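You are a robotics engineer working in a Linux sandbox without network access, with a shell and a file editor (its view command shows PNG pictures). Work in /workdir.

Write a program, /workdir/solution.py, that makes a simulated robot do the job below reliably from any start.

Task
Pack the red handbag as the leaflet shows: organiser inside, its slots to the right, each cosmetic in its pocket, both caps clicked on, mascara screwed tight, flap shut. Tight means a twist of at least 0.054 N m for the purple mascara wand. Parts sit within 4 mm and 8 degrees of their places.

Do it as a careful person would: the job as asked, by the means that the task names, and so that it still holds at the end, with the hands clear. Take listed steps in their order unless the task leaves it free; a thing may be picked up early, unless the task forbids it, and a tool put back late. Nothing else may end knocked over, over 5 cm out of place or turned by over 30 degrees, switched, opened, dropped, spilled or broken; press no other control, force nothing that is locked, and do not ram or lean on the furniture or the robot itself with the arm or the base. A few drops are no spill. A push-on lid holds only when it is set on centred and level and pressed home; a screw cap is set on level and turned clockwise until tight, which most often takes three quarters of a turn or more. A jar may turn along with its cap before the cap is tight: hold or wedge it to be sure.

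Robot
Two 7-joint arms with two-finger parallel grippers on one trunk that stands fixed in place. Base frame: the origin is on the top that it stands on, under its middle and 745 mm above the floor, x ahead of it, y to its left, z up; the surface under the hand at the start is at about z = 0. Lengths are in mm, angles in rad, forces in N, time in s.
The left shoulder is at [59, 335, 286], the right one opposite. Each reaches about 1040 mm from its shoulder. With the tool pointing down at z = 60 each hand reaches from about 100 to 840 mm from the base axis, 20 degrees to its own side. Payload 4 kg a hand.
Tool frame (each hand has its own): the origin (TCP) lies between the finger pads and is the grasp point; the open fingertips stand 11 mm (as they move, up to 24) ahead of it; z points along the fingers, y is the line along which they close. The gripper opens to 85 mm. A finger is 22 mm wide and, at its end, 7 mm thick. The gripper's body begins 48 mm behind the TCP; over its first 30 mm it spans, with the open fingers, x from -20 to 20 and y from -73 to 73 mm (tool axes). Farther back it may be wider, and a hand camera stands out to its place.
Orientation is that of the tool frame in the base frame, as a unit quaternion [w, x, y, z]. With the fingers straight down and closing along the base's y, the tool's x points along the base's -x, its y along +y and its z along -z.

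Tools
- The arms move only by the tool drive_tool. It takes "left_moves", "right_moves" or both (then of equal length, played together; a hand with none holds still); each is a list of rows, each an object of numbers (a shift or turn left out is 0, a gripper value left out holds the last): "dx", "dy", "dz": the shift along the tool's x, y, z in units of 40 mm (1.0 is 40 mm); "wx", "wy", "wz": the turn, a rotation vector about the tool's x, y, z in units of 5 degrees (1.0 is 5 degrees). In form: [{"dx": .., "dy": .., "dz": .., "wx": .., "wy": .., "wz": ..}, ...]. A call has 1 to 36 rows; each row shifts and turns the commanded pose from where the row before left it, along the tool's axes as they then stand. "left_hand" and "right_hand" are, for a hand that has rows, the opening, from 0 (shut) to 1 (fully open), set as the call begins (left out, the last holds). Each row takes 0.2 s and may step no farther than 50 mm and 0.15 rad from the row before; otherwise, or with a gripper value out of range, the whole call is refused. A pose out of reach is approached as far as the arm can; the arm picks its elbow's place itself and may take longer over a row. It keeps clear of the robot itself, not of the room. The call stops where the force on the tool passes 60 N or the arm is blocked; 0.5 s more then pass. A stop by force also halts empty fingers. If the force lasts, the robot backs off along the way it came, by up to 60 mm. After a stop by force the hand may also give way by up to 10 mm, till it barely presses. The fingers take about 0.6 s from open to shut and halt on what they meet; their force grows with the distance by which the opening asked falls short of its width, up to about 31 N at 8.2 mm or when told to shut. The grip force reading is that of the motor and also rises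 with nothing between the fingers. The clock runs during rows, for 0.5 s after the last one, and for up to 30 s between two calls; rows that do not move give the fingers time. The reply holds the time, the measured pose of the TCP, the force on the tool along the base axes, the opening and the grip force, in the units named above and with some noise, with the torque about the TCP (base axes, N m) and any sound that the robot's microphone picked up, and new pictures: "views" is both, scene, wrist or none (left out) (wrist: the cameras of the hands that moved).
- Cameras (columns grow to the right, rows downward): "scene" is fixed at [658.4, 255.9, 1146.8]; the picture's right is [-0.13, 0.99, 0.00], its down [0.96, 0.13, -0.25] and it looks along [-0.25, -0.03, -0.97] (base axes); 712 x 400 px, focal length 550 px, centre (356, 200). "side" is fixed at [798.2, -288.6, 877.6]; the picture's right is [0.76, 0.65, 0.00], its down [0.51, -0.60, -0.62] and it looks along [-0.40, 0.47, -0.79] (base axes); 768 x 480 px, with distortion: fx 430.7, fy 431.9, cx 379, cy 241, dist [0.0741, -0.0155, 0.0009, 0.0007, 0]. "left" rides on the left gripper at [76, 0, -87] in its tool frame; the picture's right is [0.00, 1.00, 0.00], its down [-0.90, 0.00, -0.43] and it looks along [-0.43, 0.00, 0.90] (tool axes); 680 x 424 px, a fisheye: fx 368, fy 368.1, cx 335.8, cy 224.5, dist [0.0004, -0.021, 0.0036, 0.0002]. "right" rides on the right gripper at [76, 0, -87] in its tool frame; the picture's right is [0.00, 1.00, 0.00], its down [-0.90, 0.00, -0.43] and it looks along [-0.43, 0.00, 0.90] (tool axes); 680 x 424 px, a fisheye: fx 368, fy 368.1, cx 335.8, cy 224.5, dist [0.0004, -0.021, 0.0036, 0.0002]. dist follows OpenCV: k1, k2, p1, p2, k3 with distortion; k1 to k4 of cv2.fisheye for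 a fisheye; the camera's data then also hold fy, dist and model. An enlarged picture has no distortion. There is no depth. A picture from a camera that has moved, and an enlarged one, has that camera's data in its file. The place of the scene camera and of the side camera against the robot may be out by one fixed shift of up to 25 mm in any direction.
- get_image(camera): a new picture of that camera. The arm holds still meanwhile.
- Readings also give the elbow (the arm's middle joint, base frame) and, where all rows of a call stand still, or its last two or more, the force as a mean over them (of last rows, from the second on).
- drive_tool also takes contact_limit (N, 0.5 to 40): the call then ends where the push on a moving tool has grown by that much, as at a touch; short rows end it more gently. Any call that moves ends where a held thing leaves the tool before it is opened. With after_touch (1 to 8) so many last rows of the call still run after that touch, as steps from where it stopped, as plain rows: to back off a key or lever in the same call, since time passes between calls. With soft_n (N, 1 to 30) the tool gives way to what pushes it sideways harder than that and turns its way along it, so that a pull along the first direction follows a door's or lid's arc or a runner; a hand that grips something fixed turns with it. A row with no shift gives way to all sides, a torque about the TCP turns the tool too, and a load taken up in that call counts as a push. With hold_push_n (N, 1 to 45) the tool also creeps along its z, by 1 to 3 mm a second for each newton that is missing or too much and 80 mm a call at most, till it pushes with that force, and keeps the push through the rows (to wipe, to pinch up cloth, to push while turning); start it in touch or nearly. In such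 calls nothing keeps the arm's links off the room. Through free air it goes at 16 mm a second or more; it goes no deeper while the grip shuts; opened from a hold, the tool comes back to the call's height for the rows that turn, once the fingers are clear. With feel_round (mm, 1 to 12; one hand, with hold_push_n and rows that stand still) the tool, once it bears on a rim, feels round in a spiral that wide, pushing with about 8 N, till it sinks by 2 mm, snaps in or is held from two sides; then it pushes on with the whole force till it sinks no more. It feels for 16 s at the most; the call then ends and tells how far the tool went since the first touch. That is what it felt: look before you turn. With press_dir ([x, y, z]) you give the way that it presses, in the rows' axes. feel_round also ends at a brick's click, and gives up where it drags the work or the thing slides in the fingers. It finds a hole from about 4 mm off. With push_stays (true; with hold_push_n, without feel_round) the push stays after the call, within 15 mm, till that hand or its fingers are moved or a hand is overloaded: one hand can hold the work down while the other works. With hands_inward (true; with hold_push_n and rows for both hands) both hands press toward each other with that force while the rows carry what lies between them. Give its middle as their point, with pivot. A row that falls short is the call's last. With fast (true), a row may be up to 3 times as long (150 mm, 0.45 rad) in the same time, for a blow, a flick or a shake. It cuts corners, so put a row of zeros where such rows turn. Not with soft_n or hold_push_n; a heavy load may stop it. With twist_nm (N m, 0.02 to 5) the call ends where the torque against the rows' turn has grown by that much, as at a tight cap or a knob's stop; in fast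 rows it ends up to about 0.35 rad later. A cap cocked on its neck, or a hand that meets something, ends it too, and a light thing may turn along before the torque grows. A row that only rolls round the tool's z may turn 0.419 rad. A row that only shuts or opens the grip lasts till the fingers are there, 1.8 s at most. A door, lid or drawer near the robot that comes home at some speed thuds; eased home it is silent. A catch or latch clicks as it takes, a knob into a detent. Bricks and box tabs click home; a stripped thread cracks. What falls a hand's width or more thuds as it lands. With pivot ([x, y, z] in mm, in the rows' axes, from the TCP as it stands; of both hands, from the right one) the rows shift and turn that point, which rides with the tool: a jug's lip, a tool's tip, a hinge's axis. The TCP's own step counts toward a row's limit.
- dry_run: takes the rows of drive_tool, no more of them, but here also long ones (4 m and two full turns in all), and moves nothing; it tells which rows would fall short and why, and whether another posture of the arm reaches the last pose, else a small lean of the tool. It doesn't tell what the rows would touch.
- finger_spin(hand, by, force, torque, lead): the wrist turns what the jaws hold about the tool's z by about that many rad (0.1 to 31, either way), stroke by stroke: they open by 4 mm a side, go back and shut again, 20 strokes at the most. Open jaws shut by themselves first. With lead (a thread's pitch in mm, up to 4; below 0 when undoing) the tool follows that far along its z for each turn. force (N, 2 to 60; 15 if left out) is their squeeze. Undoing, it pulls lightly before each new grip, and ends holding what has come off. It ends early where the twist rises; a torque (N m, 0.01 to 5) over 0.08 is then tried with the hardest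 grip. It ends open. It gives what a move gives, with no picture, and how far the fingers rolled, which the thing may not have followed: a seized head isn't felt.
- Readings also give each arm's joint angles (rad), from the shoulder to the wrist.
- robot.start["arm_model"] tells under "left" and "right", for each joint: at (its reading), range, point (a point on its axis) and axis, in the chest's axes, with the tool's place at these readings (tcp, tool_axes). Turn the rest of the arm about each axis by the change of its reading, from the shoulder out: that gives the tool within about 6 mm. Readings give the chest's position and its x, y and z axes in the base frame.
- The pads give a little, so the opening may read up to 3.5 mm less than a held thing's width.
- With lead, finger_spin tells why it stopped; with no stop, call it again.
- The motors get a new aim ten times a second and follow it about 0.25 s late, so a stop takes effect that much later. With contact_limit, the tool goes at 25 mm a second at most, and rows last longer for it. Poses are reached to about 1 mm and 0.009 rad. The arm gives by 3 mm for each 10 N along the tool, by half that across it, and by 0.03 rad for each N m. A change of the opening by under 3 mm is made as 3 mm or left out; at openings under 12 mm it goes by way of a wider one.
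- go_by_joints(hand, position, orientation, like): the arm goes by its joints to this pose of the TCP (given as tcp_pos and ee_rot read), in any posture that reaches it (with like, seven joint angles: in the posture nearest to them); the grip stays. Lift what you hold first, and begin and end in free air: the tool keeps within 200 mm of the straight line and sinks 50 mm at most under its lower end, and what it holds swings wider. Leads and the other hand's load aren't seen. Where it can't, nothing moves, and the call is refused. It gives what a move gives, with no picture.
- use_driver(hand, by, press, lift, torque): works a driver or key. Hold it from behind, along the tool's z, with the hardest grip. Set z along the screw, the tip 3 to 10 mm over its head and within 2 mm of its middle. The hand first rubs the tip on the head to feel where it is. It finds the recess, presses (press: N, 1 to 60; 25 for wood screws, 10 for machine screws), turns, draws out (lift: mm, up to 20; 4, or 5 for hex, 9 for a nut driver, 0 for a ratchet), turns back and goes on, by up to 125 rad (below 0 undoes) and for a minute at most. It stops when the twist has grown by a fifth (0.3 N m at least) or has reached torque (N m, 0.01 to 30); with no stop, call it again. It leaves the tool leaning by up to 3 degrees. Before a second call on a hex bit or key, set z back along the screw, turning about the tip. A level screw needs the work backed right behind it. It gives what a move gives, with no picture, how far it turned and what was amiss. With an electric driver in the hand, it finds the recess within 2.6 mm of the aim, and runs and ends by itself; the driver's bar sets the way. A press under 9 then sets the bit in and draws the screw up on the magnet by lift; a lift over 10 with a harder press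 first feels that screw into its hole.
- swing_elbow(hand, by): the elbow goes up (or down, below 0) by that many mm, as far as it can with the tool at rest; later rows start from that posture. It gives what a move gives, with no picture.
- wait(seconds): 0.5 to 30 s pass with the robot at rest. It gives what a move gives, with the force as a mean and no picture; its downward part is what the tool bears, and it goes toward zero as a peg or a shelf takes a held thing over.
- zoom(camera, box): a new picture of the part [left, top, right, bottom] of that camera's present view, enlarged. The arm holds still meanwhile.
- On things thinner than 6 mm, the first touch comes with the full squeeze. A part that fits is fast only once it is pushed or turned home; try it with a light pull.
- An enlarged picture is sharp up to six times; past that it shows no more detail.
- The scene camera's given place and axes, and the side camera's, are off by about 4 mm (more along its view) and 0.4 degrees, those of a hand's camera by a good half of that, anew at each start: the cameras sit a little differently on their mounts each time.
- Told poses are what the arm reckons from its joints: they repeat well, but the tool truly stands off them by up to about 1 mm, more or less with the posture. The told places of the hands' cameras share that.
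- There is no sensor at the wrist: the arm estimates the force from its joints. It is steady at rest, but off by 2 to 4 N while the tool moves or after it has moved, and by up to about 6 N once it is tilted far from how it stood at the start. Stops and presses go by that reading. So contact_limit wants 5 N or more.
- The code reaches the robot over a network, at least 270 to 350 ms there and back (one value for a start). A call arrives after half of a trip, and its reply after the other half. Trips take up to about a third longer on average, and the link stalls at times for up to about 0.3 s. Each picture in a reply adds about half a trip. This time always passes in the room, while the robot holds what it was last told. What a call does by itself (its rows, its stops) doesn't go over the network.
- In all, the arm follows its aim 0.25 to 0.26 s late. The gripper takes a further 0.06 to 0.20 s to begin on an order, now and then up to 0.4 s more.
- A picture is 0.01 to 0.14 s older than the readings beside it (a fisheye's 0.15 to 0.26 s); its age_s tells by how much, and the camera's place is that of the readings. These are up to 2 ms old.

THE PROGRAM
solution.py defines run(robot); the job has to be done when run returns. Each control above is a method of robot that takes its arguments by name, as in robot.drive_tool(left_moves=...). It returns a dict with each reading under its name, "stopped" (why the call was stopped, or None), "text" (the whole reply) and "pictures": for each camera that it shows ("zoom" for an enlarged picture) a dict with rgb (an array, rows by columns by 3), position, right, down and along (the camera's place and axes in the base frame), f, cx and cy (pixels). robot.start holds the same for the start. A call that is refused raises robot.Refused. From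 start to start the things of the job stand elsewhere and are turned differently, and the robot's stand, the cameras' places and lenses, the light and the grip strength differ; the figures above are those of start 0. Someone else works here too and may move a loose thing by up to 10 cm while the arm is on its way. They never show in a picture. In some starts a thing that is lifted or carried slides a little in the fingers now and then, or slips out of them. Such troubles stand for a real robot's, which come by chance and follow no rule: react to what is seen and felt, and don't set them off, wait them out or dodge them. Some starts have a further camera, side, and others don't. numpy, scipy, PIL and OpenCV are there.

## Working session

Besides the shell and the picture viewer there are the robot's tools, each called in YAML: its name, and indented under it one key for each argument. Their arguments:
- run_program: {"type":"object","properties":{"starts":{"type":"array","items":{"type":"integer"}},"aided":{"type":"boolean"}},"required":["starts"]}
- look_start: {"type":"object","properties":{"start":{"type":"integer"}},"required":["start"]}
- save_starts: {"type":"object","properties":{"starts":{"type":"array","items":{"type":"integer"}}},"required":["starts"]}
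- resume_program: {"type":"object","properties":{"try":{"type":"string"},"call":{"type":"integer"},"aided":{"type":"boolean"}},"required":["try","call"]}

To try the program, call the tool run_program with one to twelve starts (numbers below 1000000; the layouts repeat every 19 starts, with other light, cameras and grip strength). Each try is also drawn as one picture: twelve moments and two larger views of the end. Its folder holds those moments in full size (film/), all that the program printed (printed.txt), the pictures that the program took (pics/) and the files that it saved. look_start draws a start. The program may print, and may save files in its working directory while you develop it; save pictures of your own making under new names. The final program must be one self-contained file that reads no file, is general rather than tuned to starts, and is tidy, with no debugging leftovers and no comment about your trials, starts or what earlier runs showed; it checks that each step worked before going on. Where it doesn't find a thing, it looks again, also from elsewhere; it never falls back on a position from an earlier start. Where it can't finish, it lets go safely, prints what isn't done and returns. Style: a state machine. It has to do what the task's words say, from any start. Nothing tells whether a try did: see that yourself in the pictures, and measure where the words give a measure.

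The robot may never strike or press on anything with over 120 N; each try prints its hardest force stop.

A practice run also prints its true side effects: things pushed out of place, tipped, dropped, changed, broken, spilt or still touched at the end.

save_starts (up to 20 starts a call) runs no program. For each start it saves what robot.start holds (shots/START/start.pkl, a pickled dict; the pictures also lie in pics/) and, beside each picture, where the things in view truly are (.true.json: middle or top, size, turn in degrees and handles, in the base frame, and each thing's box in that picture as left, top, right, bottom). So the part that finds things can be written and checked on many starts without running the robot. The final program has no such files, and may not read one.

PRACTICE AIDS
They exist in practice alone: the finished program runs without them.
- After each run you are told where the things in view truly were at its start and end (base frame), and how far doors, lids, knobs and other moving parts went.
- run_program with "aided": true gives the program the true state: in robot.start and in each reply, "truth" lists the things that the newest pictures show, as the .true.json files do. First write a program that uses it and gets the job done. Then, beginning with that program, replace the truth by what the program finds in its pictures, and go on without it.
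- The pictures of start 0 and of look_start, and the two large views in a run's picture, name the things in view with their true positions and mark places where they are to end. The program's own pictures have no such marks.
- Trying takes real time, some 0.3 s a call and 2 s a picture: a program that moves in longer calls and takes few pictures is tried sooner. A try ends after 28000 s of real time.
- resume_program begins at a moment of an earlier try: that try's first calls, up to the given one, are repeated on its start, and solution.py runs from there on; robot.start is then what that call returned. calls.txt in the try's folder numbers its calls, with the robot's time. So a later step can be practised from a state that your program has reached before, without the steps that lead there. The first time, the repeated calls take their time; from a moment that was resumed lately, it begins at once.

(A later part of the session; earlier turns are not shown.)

run_program:
  starts: [199,201,202,203,204,205,206,207,208,209,210,211]

```text
start 199: the program ran to its end; ended at 822 s after 406 calls; force stops 0; side effects: none; picture: runs/069_start199/film.png
truly, at the start (base frame, mm): red handbag middle [313.0, 305.0, 80.0], turned 89.0 degrees; beige organiser middle [201.0, 49.0, 72.0], turned 89.0 degrees; gold lipstick middle [320.0, -25.0, 46.0], turned 89.0 degrees; purple mascara middle [321.0, 45.0, 41.0], turned 89.0 degrees; teal perfume spray middle [323.0, 115.0, 50.0], turned 89.0 degrees; orange serum bottle middle [374.0, 504.0, 69.0], turned 89.0 degrees; pink highlighter carton middle [265.0, 526.0, 46.0], turned 89.0 degrees; black blusher compact middle [266.0, 606.0, 40.0], turned 89.0 degrees; gold lipstick cap middle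 [454.0, -90.0, 9.0], turned -81.0 degrees; purple mascara wand middle [401.0, 43.0, 70.0], turned 89.0 degrees; teal perfume cap middle [403.0, 113.0, 35.0], turned 89.0 degrees; red handbag flap middle [203.0, 308.0, 163.0], turned to 172.0 degrees (shut 0.0, open 172.0); white work board middle [301.0, 305.0, 11.0], turned 89.0 degrees
truly, at the end (base frame, mm): red handbag middle [313.0, 305.0, 80.0], turned 89.0 degrees; beige organiser middle [315.0, 305.0, 78.0], turned 89.0 degrees; gold lipstick middle [313.0, 208.0, 71.0], turned 121.0 degrees; purple mascara middle [314.0, 241.0, 66.0], turned -125.0 degrees; teal perfume spray middle [315.0, 273.0, 75.0], turned 89.0 degrees; orange serum bottle middle [316.0, 338.0, 82.0], turned 89.0 degrees; pink highlighter carton middle [316.0, 374.0, 71.0], turned 89.0 degrees; black blusher compact middle [317.0, 405.0, 65.0], turned 89.0 degrees; gold lipstick cap middle [313.0, 208.0, 90.0], turned -11.0 degrees; purple mascara wand middle [314.0, 241.0, 91.0], turned -166.0 degrees; teal perfume cap middle [315.0, 273.0, 108.0], turned 87.0 degrees; red handbag flap middle [334.0, 304.0, 126.0], turned to -0.0 degrees (shut 0.0, open 172.0)
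truly, parts that move: red handbag flap turns from 0 (shut) to 172 (open) degrees: 172 at the start, -0 to 172 on the way, -0 at the end
grasp: the organiser is no longer where it was
The handbag is packed and shut.

start 201: the program ran to its end; ended at 698 s after 355 calls; force stops 0; side effects: none; picture: runs/069_start201/film.png
truly, at the start (base frame, mm): red handbag middle [337.0, 303.0, 80.0], turned 86.0 degrees; beige organiser middle [215.0, 53.0, 72.0], turned 86.0 degrees; gold lipstick middle [473.0, -77.0, 36.0], turned 103.0 degrees; purple mascara middle [335.0, 43.0, 41.0], turned 86.0 degrees; teal perfume spray middle [340.0, 113.0, 50.0], turned 86.0 degrees; orange serum bottle middle [411.0, 499.0, 69.0], turned 86.0 degrees; pink highlighter carton middle [302.0, 526.0, 46.0], turned 86.0 degrees; black blusher compact middle [308.0, 606.0, 40.0], turned 86.0 degrees; gold lipstick cap middle [410.0, -33.0, 31.0], turned 86.0 degrees; purple mascara wand middle [415.0, 37.0, 70.0], turned 86.0 degrees; teal perfume cap middle [420.0, 107.0, 35.0], turned 86.0 degrees; steel wand stand middle [415.0, 37.0, 49.0], turned 86.0 degrees; red handbag flap middle [228.0, 310.0, 163.0], turned to 172.0 degrees (shut 0.0, open 172.0); white work board middle [327.0, 304.0, 11.0], turned 86.0 degrees
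truly, at the end (base frame, mm): red handbag middle [338.0, 303.0, 80.0], turned 86.0 degrees; beige organiser middle [338.0, 303.0, 78.0], turned 86.0 degrees; gold lipstick middle [331.0, 207.0, 71.0], turned 119.0 degrees; purple mascara middle [334.0, 239.0, 66.0], turned -134.0 degrees; teal perfume spray middle [336.0, 273.0, 75.0], turned 86.0 degrees; orange serum bottle middle [341.0, 337.0, 82.0], turned 87.0 degrees; pink highlighter carton middle [343.0, 372.0, 71.0], turned 86.0 degrees; black blusher compact middle [345.0, 404.0, 65.0], turned 86.0 degrees; gold lipstick cap middle [331.0, 207.0, 90.0], turned 101.0 degrees; purple mascara wand middle [334.0, 239.0, 91.0], turned -174.0 degrees; teal perfume cap middle [336.0, 273.0, 108.0], turned 86.0 degrees; red handbag flap middle [358.0, 302.0, 126.0], turned to -0.0 degrees (shut 0.0, open 172.0); handbag leaflet middle [-35.0, 609.0, 133.0], turned 86.0 degrees
truly, parts that move: red handbag flap turns from 0 (shut) to 172 (open) degrees: 172 at the start, -0 to 172 on the way, -0 at the end
The handbag is packed and shut.

start 202: the program ran to its end; ended at 840 s after 410 calls; force stops 0; side effects: none; picture: runs/069_start202/film.png
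truly, at the start (base frame, mm): red handbag middle [360.0, 290.0, 80.0], turned 90.0 degrees; beige organiser middle [255.0, 32.0, 72.0], turned 90.0 degrees; gold lipstick middle [403.0, -101.0, 36.0], turned 13.0 degrees; purple mascara middle [375.0, 30.0, 41.0], turned 90.0 degrees; teal perfume spray middle [375.0, 100.0, 50.0], turned 90.0 degrees; orange serum bottle middle [420.0, 490.0, 69.0], turned 90.0 degrees; pink highlighter carton middle [310.0, 510.0, 46.0], turned 90.0 degrees; black blusher compact middle [310.0, 590.0, 40.0], turned 90.0 degrees; gold lipstick cap middle [528.0, -66.0, 10.0], turned 32.0 degrees; purple mascara wand middle [455.0, 30.0, 70.0], turned 90.0 degrees; teal perfume cap middle [455.0, 100.0, 35.0], turned 90.0 degrees; red handbag flap middle [250.0, 290.0, 163.0], turned to 172.0 degrees (shut 0.0, open 172.0); steel wand stand middle [455.0, 30.0, 49.0], turned 90.0 degrees; white work board middle [350.0, 290.0, 11.0], turned 90.0 degrees
truly, at the end (base frame, mm): red handbag middle [360.0, 290.0, 80.0], turned 90.0 degrees; beige organiser middle [360.0, 290.0, 78.0], turned 90.0 degrees; gold lipstick middle [360.0, 193.0, 71.0], turned 42.0 degrees; purple mascara middle [360.0, 226.0, 66.0], turned 176.0 degrees; teal perfume spray middle [360.0, 258.0, 75.0], turned 90.0 degrees; orange serum bottle middle [360.0, 323.0, 82.0], turned 90.0 degrees; pink highlighter carton middle [361.0, 359.0, 71.0], turned 90.0 degrees; black blusher compact middle [360.0, 391.0, 65.0], turned 89.0 degrees; gold lipstick cap middle [360.0, 193.0, 90.0], turned 125.0 degrees; purple mascara wand middle [360.0, 226.0, 91.0], turned 137.0 degrees; teal perfume cap middle [360.0, 258.0, 108.0], turned 90.0 degrees; handbag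 leaflet middle [6.0, 642.0, 133.0], turned 97.0 degrees; red handbag flap middle [381.0, 290.0, 126.0], turned to -0.0 degrees (shut 0.0, open 172.0)
truly, parts that move: red handbag flap turns from 0 (shut) to 172 (open) degrees: 172 at the start, -0 to 172 on the way, -0 at the end
The handbag is packed and shut.

start 203: the program ran to its end; ended at 851 s after 432 calls; force stops 0; side effects: none; picture: runs/069_start203/film.png
truly, at the start (base frame, mm): red handbag middle [360.0, 290.0, 80.0], turned 90.0 degrees; beige organiser middle [255.0, 32.0, 72.0], turned 90.0 degrees; gold lipstick middle [472.0, -101.0, 36.0], turned 47.0 degrees; purple mascara middle [375.0, 30.0, 41.0], turned 90.0 degrees; teal perfume spray middle [177.0, 55.0, 40.0], turned -115.0 degrees; orange serum bottle middle [420.0, 490.0, 69.0], turned 90.0 degrees; pink highlighter carton middle [310.0, 510.0, 46.0], turned 90.0 degrees; black blusher compact middle [310.0, 590.0, 40.0], turned 90.0 degrees; gold lipstick cap middle [525.0, -61.0, 9.0], turned 6.0 degrees; purple mascara wand middle [455.0, 30.0, 70.0], turned 90.0 degrees; teal perfume cap middle [455.0, 100.0, 35.0], turned 90.0 degrees; steel wand stand middle [455.0, 30.0, 49.0], turned 90.0 degrees; red handbag flap middle [250.0, 290.0, 163.0], turned to 172.0 degrees (shut 0.0, open 172.0); handbag leaflet middle [-24.0, 667.0, 133.0], turned 71.0 degrees; white work board middle [350.0, 290.0, 11.0], turned 90.0 degrees
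truly, at the end (base frame, mm): red handbag middle [361.0, 290.0, 80.0], turned 90.0 degrees; beige organiser middle [361.0, 290.0, 78.0], turned 90.0 degrees; gold lipstick middle [360.0, 195.0, 71.0], turned 78.0 degrees; purple mascara middle [361.0, 227.0, 66.0], turned 103.0 degrees; teal perfume spray middle [361.0, 259.0, 75.0], turned -116.0 degrees; orange serum bottle middle [361.0, 324.0, 82.0], turned 90.0 degrees; pink highlighter carton middle [362.0, 360.0, 71.0], turned 90.0 degrees; black blusher compact middle [361.0, 391.0, 65.0], turned 90.0 degrees; gold lipstick cap middle [360.0, 195.0, 90.0], turned -135.0 degrees; purple mascara wand middle [361.0, 227.0, 91.0], turned 63.0 degrees; teal perfume cap middle [361.0, 259.0, 108.0], turned 90.0 degrees; red handbag flap middle [381.0, 290.0, 126.0], turned to -0.0 degrees (shut 0.0, open 172.0); handbag leaflet middle [-24.0, 667.0, 133.0], turned 71.0 degrees
truly, parts that move: red handbag flap turns from 0 (shut) to 172 (open) degrees: 172 at the start, -0 to 172 on the way, -0 at the end
The handbag is packed and shut.

start 204: the program ran to its end; ended at 696 s after 361 calls; force stops 0; side effects: none; picture: runs/069_start204/film.png
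truly, at the start (base frame, mm): red handbag middle [376.0, 329.0, 80.0], turned 89.0 degrees; beige organiser middle [267.0, 73.0, 72.0], turned 89.0 degrees; gold lipstick middle [385.0, -1.0, 46.0], turned 89.0 degrees; purple mascara middle [387.0, 69.0, 41.0], turned 89.0 degrees; teal perfume spray middle [492.0, -70.0, 40.0], turned 2.0 degrees; orange serum bottle middle [439.0, 528.0, 69.0], turned 89.0 degrees; pink highlighter carton middle [329.0, 550.0, 46.0], turned 89.0 degrees; black blusher compact middle [330.0, 630.0, 40.0], turned 89.0 degrees; gold lipstick cap middle [465.0, -2.0, 31.0], turned 89.0 degrees; purple mascara wand middle [467.0, 68.0, 70.0], turned 89.0 degrees; teal perfume cap middle [468.0, 138.0, 35.0], turned 89.0 degrees; red handbag flap middle [266.0, 331.0, 163.0], turned to 172.0 degrees (shut 0.0, open 172.0); steel wand stand middle [467.0, 68.0, 49.0], turned 89.0 degrees; white work board middle [366.0, 329.0, 11.0], turned 89.0 degrees
truly, at the end (base frame, mm): red handbag middle [376.0, 329.0, 80.0], turned 89.0 degrees; beige organiser middle [376.0, 328.0, 78.0], turned 89.0 degrees; gold lipstick middle [375.0, 232.0, 71.0], turned 123.0 degrees; purple mascara middle [376.0, 264.0, 66.0], turned -163.0 degrees; teal perfume spray middle [375.0, 298.0, 75.0], turned 11.0 degrees; orange serum bottle middle [377.0, 361.0, 82.0], turned 89.0 degrees; pink highlighter carton middle [377.0, 396.0, 71.0], turned 90.0 degrees; black blusher compact middle [377.0, 429.0, 65.0], turned 89.0 degrees; gold lipstick cap middle [375.0, 232.0, 90.0], turned 101.0 degrees; purple mascara wand middle [376.0, 264.0, 91.0], turned -175.0 degrees; teal perfume cap middle [375.0, 298.0, 108.0], turned 89.0 degrees; red handbag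 flap middle [397.0, 329.0, 126.0], turned to -0.0 degrees (shut 0.0, open 172.0); handbag leaflet middle [14.0, 658.0, 133.0], turned 102.0 degrees
truly, parts that move: red handbag flap turns from 0 (shut) to 172 (open) degrees: 172 at the start, -0 to 172 on the way, -0 at the end
The handbag is packed and shut.

start 205: the program ran to its end; ended at 874 s after 414 calls; force stops 0; side effects: none; picture: runs/069_start205/film.png
truly, at the start (base frame, mm): red handbag middle [315.0, 306.0, 80.0], turned 92.0 degrees; beige organiser middle [218.0, 45.0, 72.0], turned 92.0 degrees; gold lipstick middle [340.0, -23.0, 46.0], turned 92.0 degrees; purple mascara middle [338.0, 47.0, 41.0], turned 92.0 degrees; teal perfume spray middle [105.0, 89.0, 11.0], turned -106.0 degrees; orange serum bottle middle [369.0, 508.0, 69.0], turned 92.0 degrees; pink highlighter carton middle [258.0, 525.0, 46.0], turned 92.0 degrees; black blusher compact middle [256.0, 605.0, 40.0], turned 92.0 degrees; gold lipstick cap middle [420.0, -20.0, 31.0], turned 92.0 degrees; purple mascara wand middle [418.0, 50.0, 70.0], turned 92.0 degrees; teal perfume cap middle [416.0, 120.0, 35.0], turned 92.0 degrees; red handbag flap middle [205.0, 303.0, 163.0], turned to 172.0 degrees (shut 0.0, open 172.0); white work board middle [305.0, 306.0, 11.0], turned 92.0 degrees; steel wand stand middle [418.0, 50.0, 49.0], turned 92.0 degrees
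truly, at the end (base frame, mm): red handbag middle [315.0, 306.0, 80.0], turned 92.0 degrees; beige organiser middle [316.0, 306.0, 78.0], turned 92.0 degrees; gold lipstick middle [320.0, 210.0, 71.0], turned 125.0 degrees; purple mascara middle [319.0, 243.0, 66.0], turned -176.0 degrees; teal perfume spray middle [318.0, 275.0, 75.0], turned -165.0 degrees; orange serum bottle middle [316.0, 339.0, 82.0], turned 92.0 degrees; pink highlighter carton middle [315.0, 375.0, 71.0], turned 92.0 degrees; black blusher compact middle [313.0, 407.0, 65.0], turned 91.0 degrees; gold lipstick cap middle [320.0, 210.0, 90.0], turned 123.0 degrees; purple mascara wand middle [319.0, 243.0, 91.0], turned 149.0 degrees; teal perfume cap middle [318.0, 275.0, 109.0], turned 91.0 degrees; red handbag flap middle [336.0, 307.0, 126.0], turned to -0.0 degrees (shut 0.0, open 172.0)
truly, parts that move: red handbag flap turns from 0 (shut) to 172 (open) degrees: 172 at the start, -0 to 172 on the way, -0 at the end
The handbag is packed and shut.

start 206: the program ran to its end; ended at 937 s after 476 calls; force stops 0; side effects: none; picture: runs/069_start206/film.png
truly, at the start (base frame, mm): red handbag middle [355.0, 291.0, 80.0], turned 89.0 degrees; beige organiser middle [244.0, 36.0, 72.0], turned 89.0 degrees; gold lipstick middle [494.0, -106.0, 36.0], turned -125.0 degrees; purple mascara middle [364.0, 31.0, 41.0], turned 89.0 degrees; teal perfume spray middle [514.0, 154.0, 40.0], turned 125.0 degrees; orange serum bottle middle [419.0, 490.0, 69.0], turned 89.0 degrees; pink highlighter carton middle [310.0, 512.0, 46.0], turned 89.0 degrees; black blusher compact middle [311.0, 592.0, 40.0], turned 89.0 degrees; gold lipstick cap middle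 [420.0, -101.0, 10.0], turned 124.0 degrees; purple mascara wand middle [444.0, 29.0, 70.0], turned 89.0 degrees; teal perfume cap middle [446.0, 99.0, 35.0], turned 89.0 degrees; steel wand stand middle [444.0, 29.0, 49.0], turned 89.0 degrees; red handbag flap middle [245.0, 294.0, 163.0], turned to 172.0 degrees (shut 0.0, open 172.0); white work board middle [345.0, 292.0, 11.0], turned 89.0 degrees
truly, at the end (base frame, mm): red handbag middle [356.0, 291.0, 80.0], turned 89.0 degrees; beige organiser middle [355.0, 291.0, 78.0], turned 89.0 degrees; gold lipstick middle [353.0, 196.0, 71.0], turned -101.0 degrees; purple mascara middle [354.0, 227.0, 66.0], turned -147.0 degrees; teal perfume spray middle [355.0, 261.0, 75.0], turned 122.0 degrees; orange serum bottle middle [356.0, 324.0, 82.0], turned 89.0 degrees; pink highlighter carton middle [356.0, 360.0, 71.0], turned 89.0 degrees; black blusher compact middle [358.0, 392.0, 65.0], turned 89.0 degrees; gold lipstick cap middle [353.0, 196.0, 90.0], turned 101.0 degrees; purple mascara wand middle [354.0, 227.0, 91.0], turned 174.0 degrees; teal perfume cap middle [355.0, 261.0, 108.0], turned 88.0 degrees; red handbag flap middle [376.0, 291.0, 126.0], turned to -0.0 degrees (shut 0.0, open 172.0); handbag leaflet middle [-11.0, 672.0, 133.0], turned 97.0 degrees
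truly, parts that move: red handbag flap turns from 0 (shut) to 172 (open) degrees: 172 at the start, -0 to 172 on the way, -0 at the end
centre: the organiser does not stay in the middle of the bag
The handbag is packed and shut.

start 207: the program ran to its end; ended at 771 s after 380 calls; force stops 0; side effects: none; picture: runs/069_start207/film.png
truly, at the start (base frame, mm): red handbag middle [348.0, 287.0, 80.0], turned 89.0 degrees; beige organiser middle [240.0, 30.0, 72.0], turned 89.0 degrees; gold lipstick middle [359.0, -43.0, 46.0], turned 89.0 degrees; purple mascara middle [360.0, 27.0, 41.0], turned 89.0 degrees; teal perfume spray middle [361.0, 97.0, 50.0], turned 89.0 degrees; orange serum bottle middle [411.0, 486.0, 69.0], turned 89.0 degrees; pink highlighter carton middle [301.0, 507.0, 46.0], turned 89.0 degrees; black blusher compact middle [302.0, 587.0, 40.0], turned 89.0 degrees; gold lipstick cap middle [439.0, -44.0, 31.0], turned 89.0 degrees; purple mascara wand middle [440.0, 26.0, 70.0], turned 89.0 degrees; teal perfume cap middle [441.0, 96.0, 35.0], turned 89.0 degrees; steel wand stand middle [440.0, 26.0, 49.0], turned 89.0 degrees; red handbag flap middle [238.0, 288.0, 163.0], turned to 172.0 degrees (shut 0.0, open 172.0); white work board middle [338.0, 287.0, 11.0], turned 89.0 degrees
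truly, at the end (base frame, mm): red handbag middle [348.0, 287.0, 80.0], turned 90.0 degrees; beige organiser middle [348.0, 288.0, 78.0], turned 89.0 degrees; gold lipstick middle [347.0, 191.0, 71.0], turned 124.0 degrees; purple mascara middle [348.0, 225.0, 66.0], turned -135.0 degrees; teal perfume spray middle [348.0, 257.0, 75.0], turned 102.0 degrees; orange serum bottle middle [349.0, 322.0, 82.0], turned 89.0 degrees; pink highlighter carton middle [349.0, 357.0, 71.0], turned 88.0 degrees; black blusher compact middle [350.0, 389.0, 65.0], turned 89.0 degrees; gold lipstick cap middle [347.0, 191.0, 90.0], turned 121.0 degrees; purple mascara wand middle [348.0, 225.0, 91.0], turned -174.0 degrees; teal perfume cap middle [348.0, 257.0, 108.0], turned 89.0 degrees; red handbag flap middle [369.0, 287.0, 126.0], turned to -0.0 degrees (shut 0.0, open 172.0); handbag leaflet middle [-29.0, 639.0, 133.0], turned 99.0 degrees
truly, parts that move: red handbag flap turns from 0 (shut) to 172 (open) degrees: 172 at the start, -0 to 172 on the way, -0 at the end
grasp: the organiser is no longer where it was
The handbag is packed and shut.

start 208: the program ran to its end; ended at 905 s after 443 calls; force stops 0; side effects: none; picture: runs/069_start208/film.png
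truly, at the start (base frame, mm): red handbag middle [360.0, 290.0, 80.0], turned 90.0 degrees; beige organiser middle [255.0, 32.0, 72.0], turned 90.0 degrees; gold lipstick middle [473.0, -105.0, 36.0], turned -103.0 degrees; purple mascara middle [375.0, 30.0, 41.0], turned 90.0 degrees; teal perfume spray middle [145.0, 258.0, 11.0], turned -88.0 degrees; orange serum bottle middle [420.0, 490.0, 69.0], turned 90.0 degrees; pink highlighter carton middle [310.0, 510.0, 46.0], turned 90.0 degrees; black blusher compact middle [310.0, 590.0, 40.0], turned 90.0 degrees; gold lipstick cap middle [528.0, -51.0, 10.0], turned -160.0 degrees; purple mascara wand middle [455.0, 30.0, 70.0], turned 90.0 degrees; teal perfume cap middle [455.0, 100.0, 35.0], turned 90.0 degrees; steel wand stand middle [455.0, 30.0, 49.0], turned 90.0 degrees; red handbag flap middle [250.0, 290.0, 163.0], turned to 172.0 degrees (shut 0.0, open 172.0); white work board middle [350.0, 290.0, 11.0], turned 90.0 degrees
truly, at the end (base frame, mm): red handbag middle [361.0, 290.0, 80.0], turned 90.0 degrees; beige organiser middle [361.0, 291.0, 78.0], turned 90.0 degrees; gold lipstick middle [361.0, 194.0, 71.0], turned -78.0 degrees; purple mascara middle [361.0, 228.0, 66.0], turned -155.0 degrees; teal perfume spray middle [361.0, 259.0, 75.0], turned -147.0 degrees; orange serum bottle middle [362.0, 325.0, 82.0], turned 90.0 degrees; pink highlighter carton middle [362.0, 360.0, 71.0], turned 90.0 degrees; black blusher compact middle [362.0, 392.0, 65.0], turned 91.0 degrees; gold lipstick cap middle [361.0, 194.0, 90.0], turned 6.0 degrees; purple mascara wand middle [361.0, 228.0, 91.0], turned 167.0 degrees; teal perfume cap middle [361.0, 259.0, 108.0], turned 89.0 degrees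; handbag leaflet middle [29.0, 620.0, 133.0], turned 82.0 degrees; red handbag flap middle [381.0, 290.0, 126.0], turned to -0.0 degrees (shut 0.0, open 172.0)
truly, parts that move: red handbag flap turns from 0 (shut) to 172 (open) degrees: 172 at the start, -0 to 172 on the way, -0 at the end
The handbag is packed and shut.

start 209: the program ran to its end; ended at 803 s after 410 calls; force stops 0; side effects: none; picture: runs/069_start209/film.png
truly, at the start (base frame, mm): red handbag middle [355.0, 292.0, 80.0], turned 90.0 degrees; beige organiser middle [251.0, 34.0, 72.0], turned 90.0 degrees; gold lipstick middle [371.0, -38.0, 46.0], turned 90.0 degrees; purple mascara middle [371.0, 32.0, 41.0], turned 90.0 degrees; teal perfume spray middle [523.0, 239.0, 40.0], turned 43.0 degrees; orange serum bottle middle [415.0, 493.0, 69.0], turned 90.0 degrees; pink highlighter carton middle [305.0, 512.0, 46.0], turned 90.0 degrees; black blusher compact middle [305.0, 592.0, 40.0], turned 90.0 degrees; gold lipstick cap middle [463.0, -108.0, 10.0], turned 120.0 degrees; purple mascara wand middle [451.0, 33.0, 70.0], turned 90.0 degrees; teal perfume cap middle [451.0, 103.0, 35.0], turned 90.0 degrees; steel wand stand middle [451.0, 33.0, 49.0], turned 90.0 degrees; red handbag flap middle [245.0, 292.0, 163.0], turned to 172.0 degrees (shut 0.0, open 172.0); white work board middle [345.0, 292.0, 11.0], turned 90.0 degrees
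truly, at the end (base frame, mm): red handbag middle [356.0, 293.0, 80.0], turned 90.0 degrees; beige organiser middle [357.0, 292.0, 78.0], turned 90.0 degrees; gold lipstick middle [357.0, 196.0, 71.0], turned 124.0 degrees; purple mascara middle [357.0, 229.0, 66.0], turned -144.0 degrees; teal perfume spray middle [357.0, 261.0, 75.0], turned 42.0 degrees; orange serum bottle middle [357.0, 326.0, 82.0], turned 84.0 degrees; pink highlighter carton middle [357.0, 361.0, 71.0], turned 90.0 degrees; black blusher compact middle [356.0, 394.0, 65.0], turned 91.0 degrees; gold lipstick cap middle [357.0, 196.0, 90.0], turned 21.0 degrees; purple mascara wand middle [357.0, 229.0, 91.0], turned 178.0 degrees; teal perfume cap middle [357.0, 261.0, 108.0], turned 89.0 degrees; handbag leaflet middle [40.0, 615.0, 133.0], turned 81.0 degrees; red handbag flap middle [377.0, 293.0, 126.0], turned to -0.0 degrees (shut 0.0, open 172.0)
truly, parts that move: red handbag flap turns from 0 (shut) to 172 (open) degrees: 172 at the start, -0 to 172 on the way, -0 at the end
The handbag is packed and shut.

start 210: the program ran to its end; ended at 742 s after 389 calls; force stops 0; side effects: none; picture: runs/069_start210/film.png
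truly, at the start (base frame, mm): red handbag middle [374.0, 303.0, 80.0], turned 89.0 degrees; beige organiser middle [263.0, 48.0, 72.0], turned 89.0 degrees; gold lipstick middle [381.0, -27.0, 46.0], turned 89.0 degrees; purple mascara middle [383.0, 43.0, 41.0], turned 89.0 degrees; teal perfume spray middle [385.0, 113.0, 50.0], turned 89.0 degrees; orange serum bottle middle [439.0, 502.0, 69.0], turned 89.0 degrees; pink highlighter carton middle [329.0, 524.0, 46.0], turned 89.0 degrees; black blusher compact middle [331.0, 604.0, 40.0], turned 89.0 degrees; gold lipstick cap middle [461.0, -29.0, 31.0], turned 89.0 degrees; purple mascara wand middle [463.0, 41.0, 70.0], turned 89.0 degrees; teal perfume cap middle [464.0, 111.0, 35.0], turned 89.0 degrees; red handbag flap middle [264.0, 306.0, 163.0], turned to 172.0 degrees (shut 0.0, open 172.0); steel wand stand middle [463.0, 41.0, 49.0], turned 89.0 degrees; white work board middle [364.0, 303.0, 11.0], turned 89.0 degrees
truly, at the end (base frame, mm): red handbag middle [374.0, 303.0, 80.0], turned 89.0 degrees; beige organiser middle [375.0, 301.0, 78.0], turned 89.0 degrees; gold lipstick middle [373.0, 205.0, 71.0], turned 124.0 degrees; purple mascara middle [374.0, 237.0, 66.0], turned -161.0 degrees; teal perfume spray middle [374.0, 270.0, 75.0], turned 89.0 degrees; orange serum bottle middle [375.0, 334.0, 82.0], turned 89.0 degrees; pink highlighter carton middle [376.0, 370.0, 71.0], turned 88.0 degrees; black blusher compact middle [378.0, 402.0, 65.0], turned 89.0 degrees; gold lipstick cap middle [373.0, 205.0, 90.0], turned 104.0 degrees; purple mascara wand middle [374.0, 237.0, 91.0], turned -174.0 degrees; teal perfume cap middle [374.0, 270.0, 108.0], turned 89.0 degrees; red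 handbag flap middle [395.0, 302.0, 126.0], turned to -0.0 degrees (shut 0.0, open 172.0); handbag leaflet middle [3.0, 657.0, 133.0], turned 100.0 degrees
truly, parts that move: red handbag flap turns from 0 (shut) to 172 (open) degrees: 172 at the start, -0 to 172 on the way, -0 at the end
The handbag is packed and shut.

start 211: the program ran to its end; ended at 832 s after 409 calls; force stops 0; side effects: none; picture: runs/069_start211/film.png
truly, at the start (base frame, mm): red handbag middle [366.0, 314.0, 80.0], turned 91.0 degrees; beige organiser middle [264.0, 55.0, 72.0], turned 91.0 degrees; gold lipstick middle [385.0, -15.0, 46.0], turned 91.0 degrees; purple mascara middle [384.0, 55.0, 41.0], turned 91.0 degrees; teal perfume spray middle [383.0, 125.0, 50.0], turned 91.0 degrees; orange serum bottle middle [423.0, 515.0, 69.0], turned 91.0 degrees; pink highlighter carton middle [313.0, 534.0, 46.0], turned 91.0 degrees; black blusher compact middle [312.0, 614.0, 40.0], turned 91.0 degrees; gold lipstick cap middle [481.0, -76.0, 10.0], turned -66.0 degrees; purple mascara wand middle [464.0, 56.0, 70.0], turned 91.0 degrees; teal perfume cap middle [463.0, 126.0, 35.0], turned 91.0 degrees; steel wand stand middle [464.0, 56.0, 49.0], turned 91.0 degrees; red handbag flap middle [256.0, 313.0, 163.0], turned to 172.0 degrees (shut 0.0, open 172.0); white work board middle [356.0, 314.0, 11.0], turned 91.0 degrees
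truly, at the end (base frame, mm): red handbag middle [366.0, 314.0, 80.0], turned 91.0 degrees; beige organiser middle [366.0, 316.0, 78.0], turned 91.0 degrees; gold lipstick middle [368.0, 220.0, 71.0], turned 126.0 degrees; purple mascara middle [367.0, 253.0, 66.0], turned 174.0 degrees; teal perfume spray middle [367.0, 285.0, 75.0], turned 90.0 degrees; orange serum bottle middle [366.0, 349.0, 82.0], turned 91.0 degrees; pink highlighter carton middle [366.0, 385.0, 71.0], turned 91.0 degrees; black blusher compact middle [365.0, 418.0, 65.0], turned 91.0 degrees; gold lipstick cap middle [368.0, 220.0, 90.0], turned -96.0 degrees; purple mascara wand middle [367.0, 253.0, 91.0], turned 162.0 degrees; teal perfume cap middle [367.0, 285.0, 108.0], turned 90.0 degrees; red handbag flap middle [387.0, 315.0, 126.0], turned to -0.0 degrees (shut 0.0, open 172.0); handbag leaflet middle [-5.0, 620.0, 133.0], turned 85.0 degrees
truly, parts that move: red handbag flap turns from 0 (shut) to 172 (open) degrees: 172 at the start, -0 to 172 on the way, -0 at the end
The handbag is packed and shut.
```

```bash
cd /workdir; cp solution.py old/sol_069.py; rm -rf old/src_069; cp -r src old/src_069; cat /tmp/ends/chk.py; head -3 /tmp/ends/062.txt; ls runs/069_start211
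```

```text
import sys,numpy as np
Y=[0,-96,-64,-31,33,69,101,-96,-64,-31]; Z=[78,71,66,75,82,71,65,90.3,91,108.3]
for l in open(sys.argv[1]):
    p=[list(map(float,x.split())) for x in l.split('|')]; s,bx,by,b=p[0]
    def off(x,y,a,first): 
        u=np.array([np.cos(np.radians(a)),np.sin(np.radians(a))])
        return [np.linalg.norm([*(np.array(q[:2])-[x,y]-yy*u),q[2]-z]) for q,yy,z in zip(p[1:],Y,Z)][first:]
    ob=off(bx,by,b,0); oo=off(*p[1][:2],p[1][3],1)
    print(int(s),'organiser in bag %.1f mm, parts vs organiser max %.1f, vs bag max %.1f, turn max %.0f'%(ob[0],max(oo),max(ob),max(abs((q[3]-b+90)%180-90) for q in p[1:] if len(q)>3)))
176 369 296 92 | 369 297 78 91 | 372 200 71 | 372 233 66 | 370 265 75 | 369 330 82 | 368 365 71 91 | 367 397 65 93 | 372 200 90 | 372 233 91 | 370 265 108
177 347 312 86 | 347 312 78 86 | 341 216 71 | 344 248 66 | 346 281 75 | 350 344 82 | 352 380 71 87 | 354 412 65 88 | 341 216 90 | 344 248 91 | 346 281 108
178 355 301 88 | 356 301 78 87 | 352 204 71 | 353 238 66 | 355 269 75 | 358 334 82 | 360 370 71 88 | 361 401 65 88 | 352 204 90 | 353 238 91 | 355 269 108
calls.txt
film
film.png
pics
printed.txt
solution.py
```

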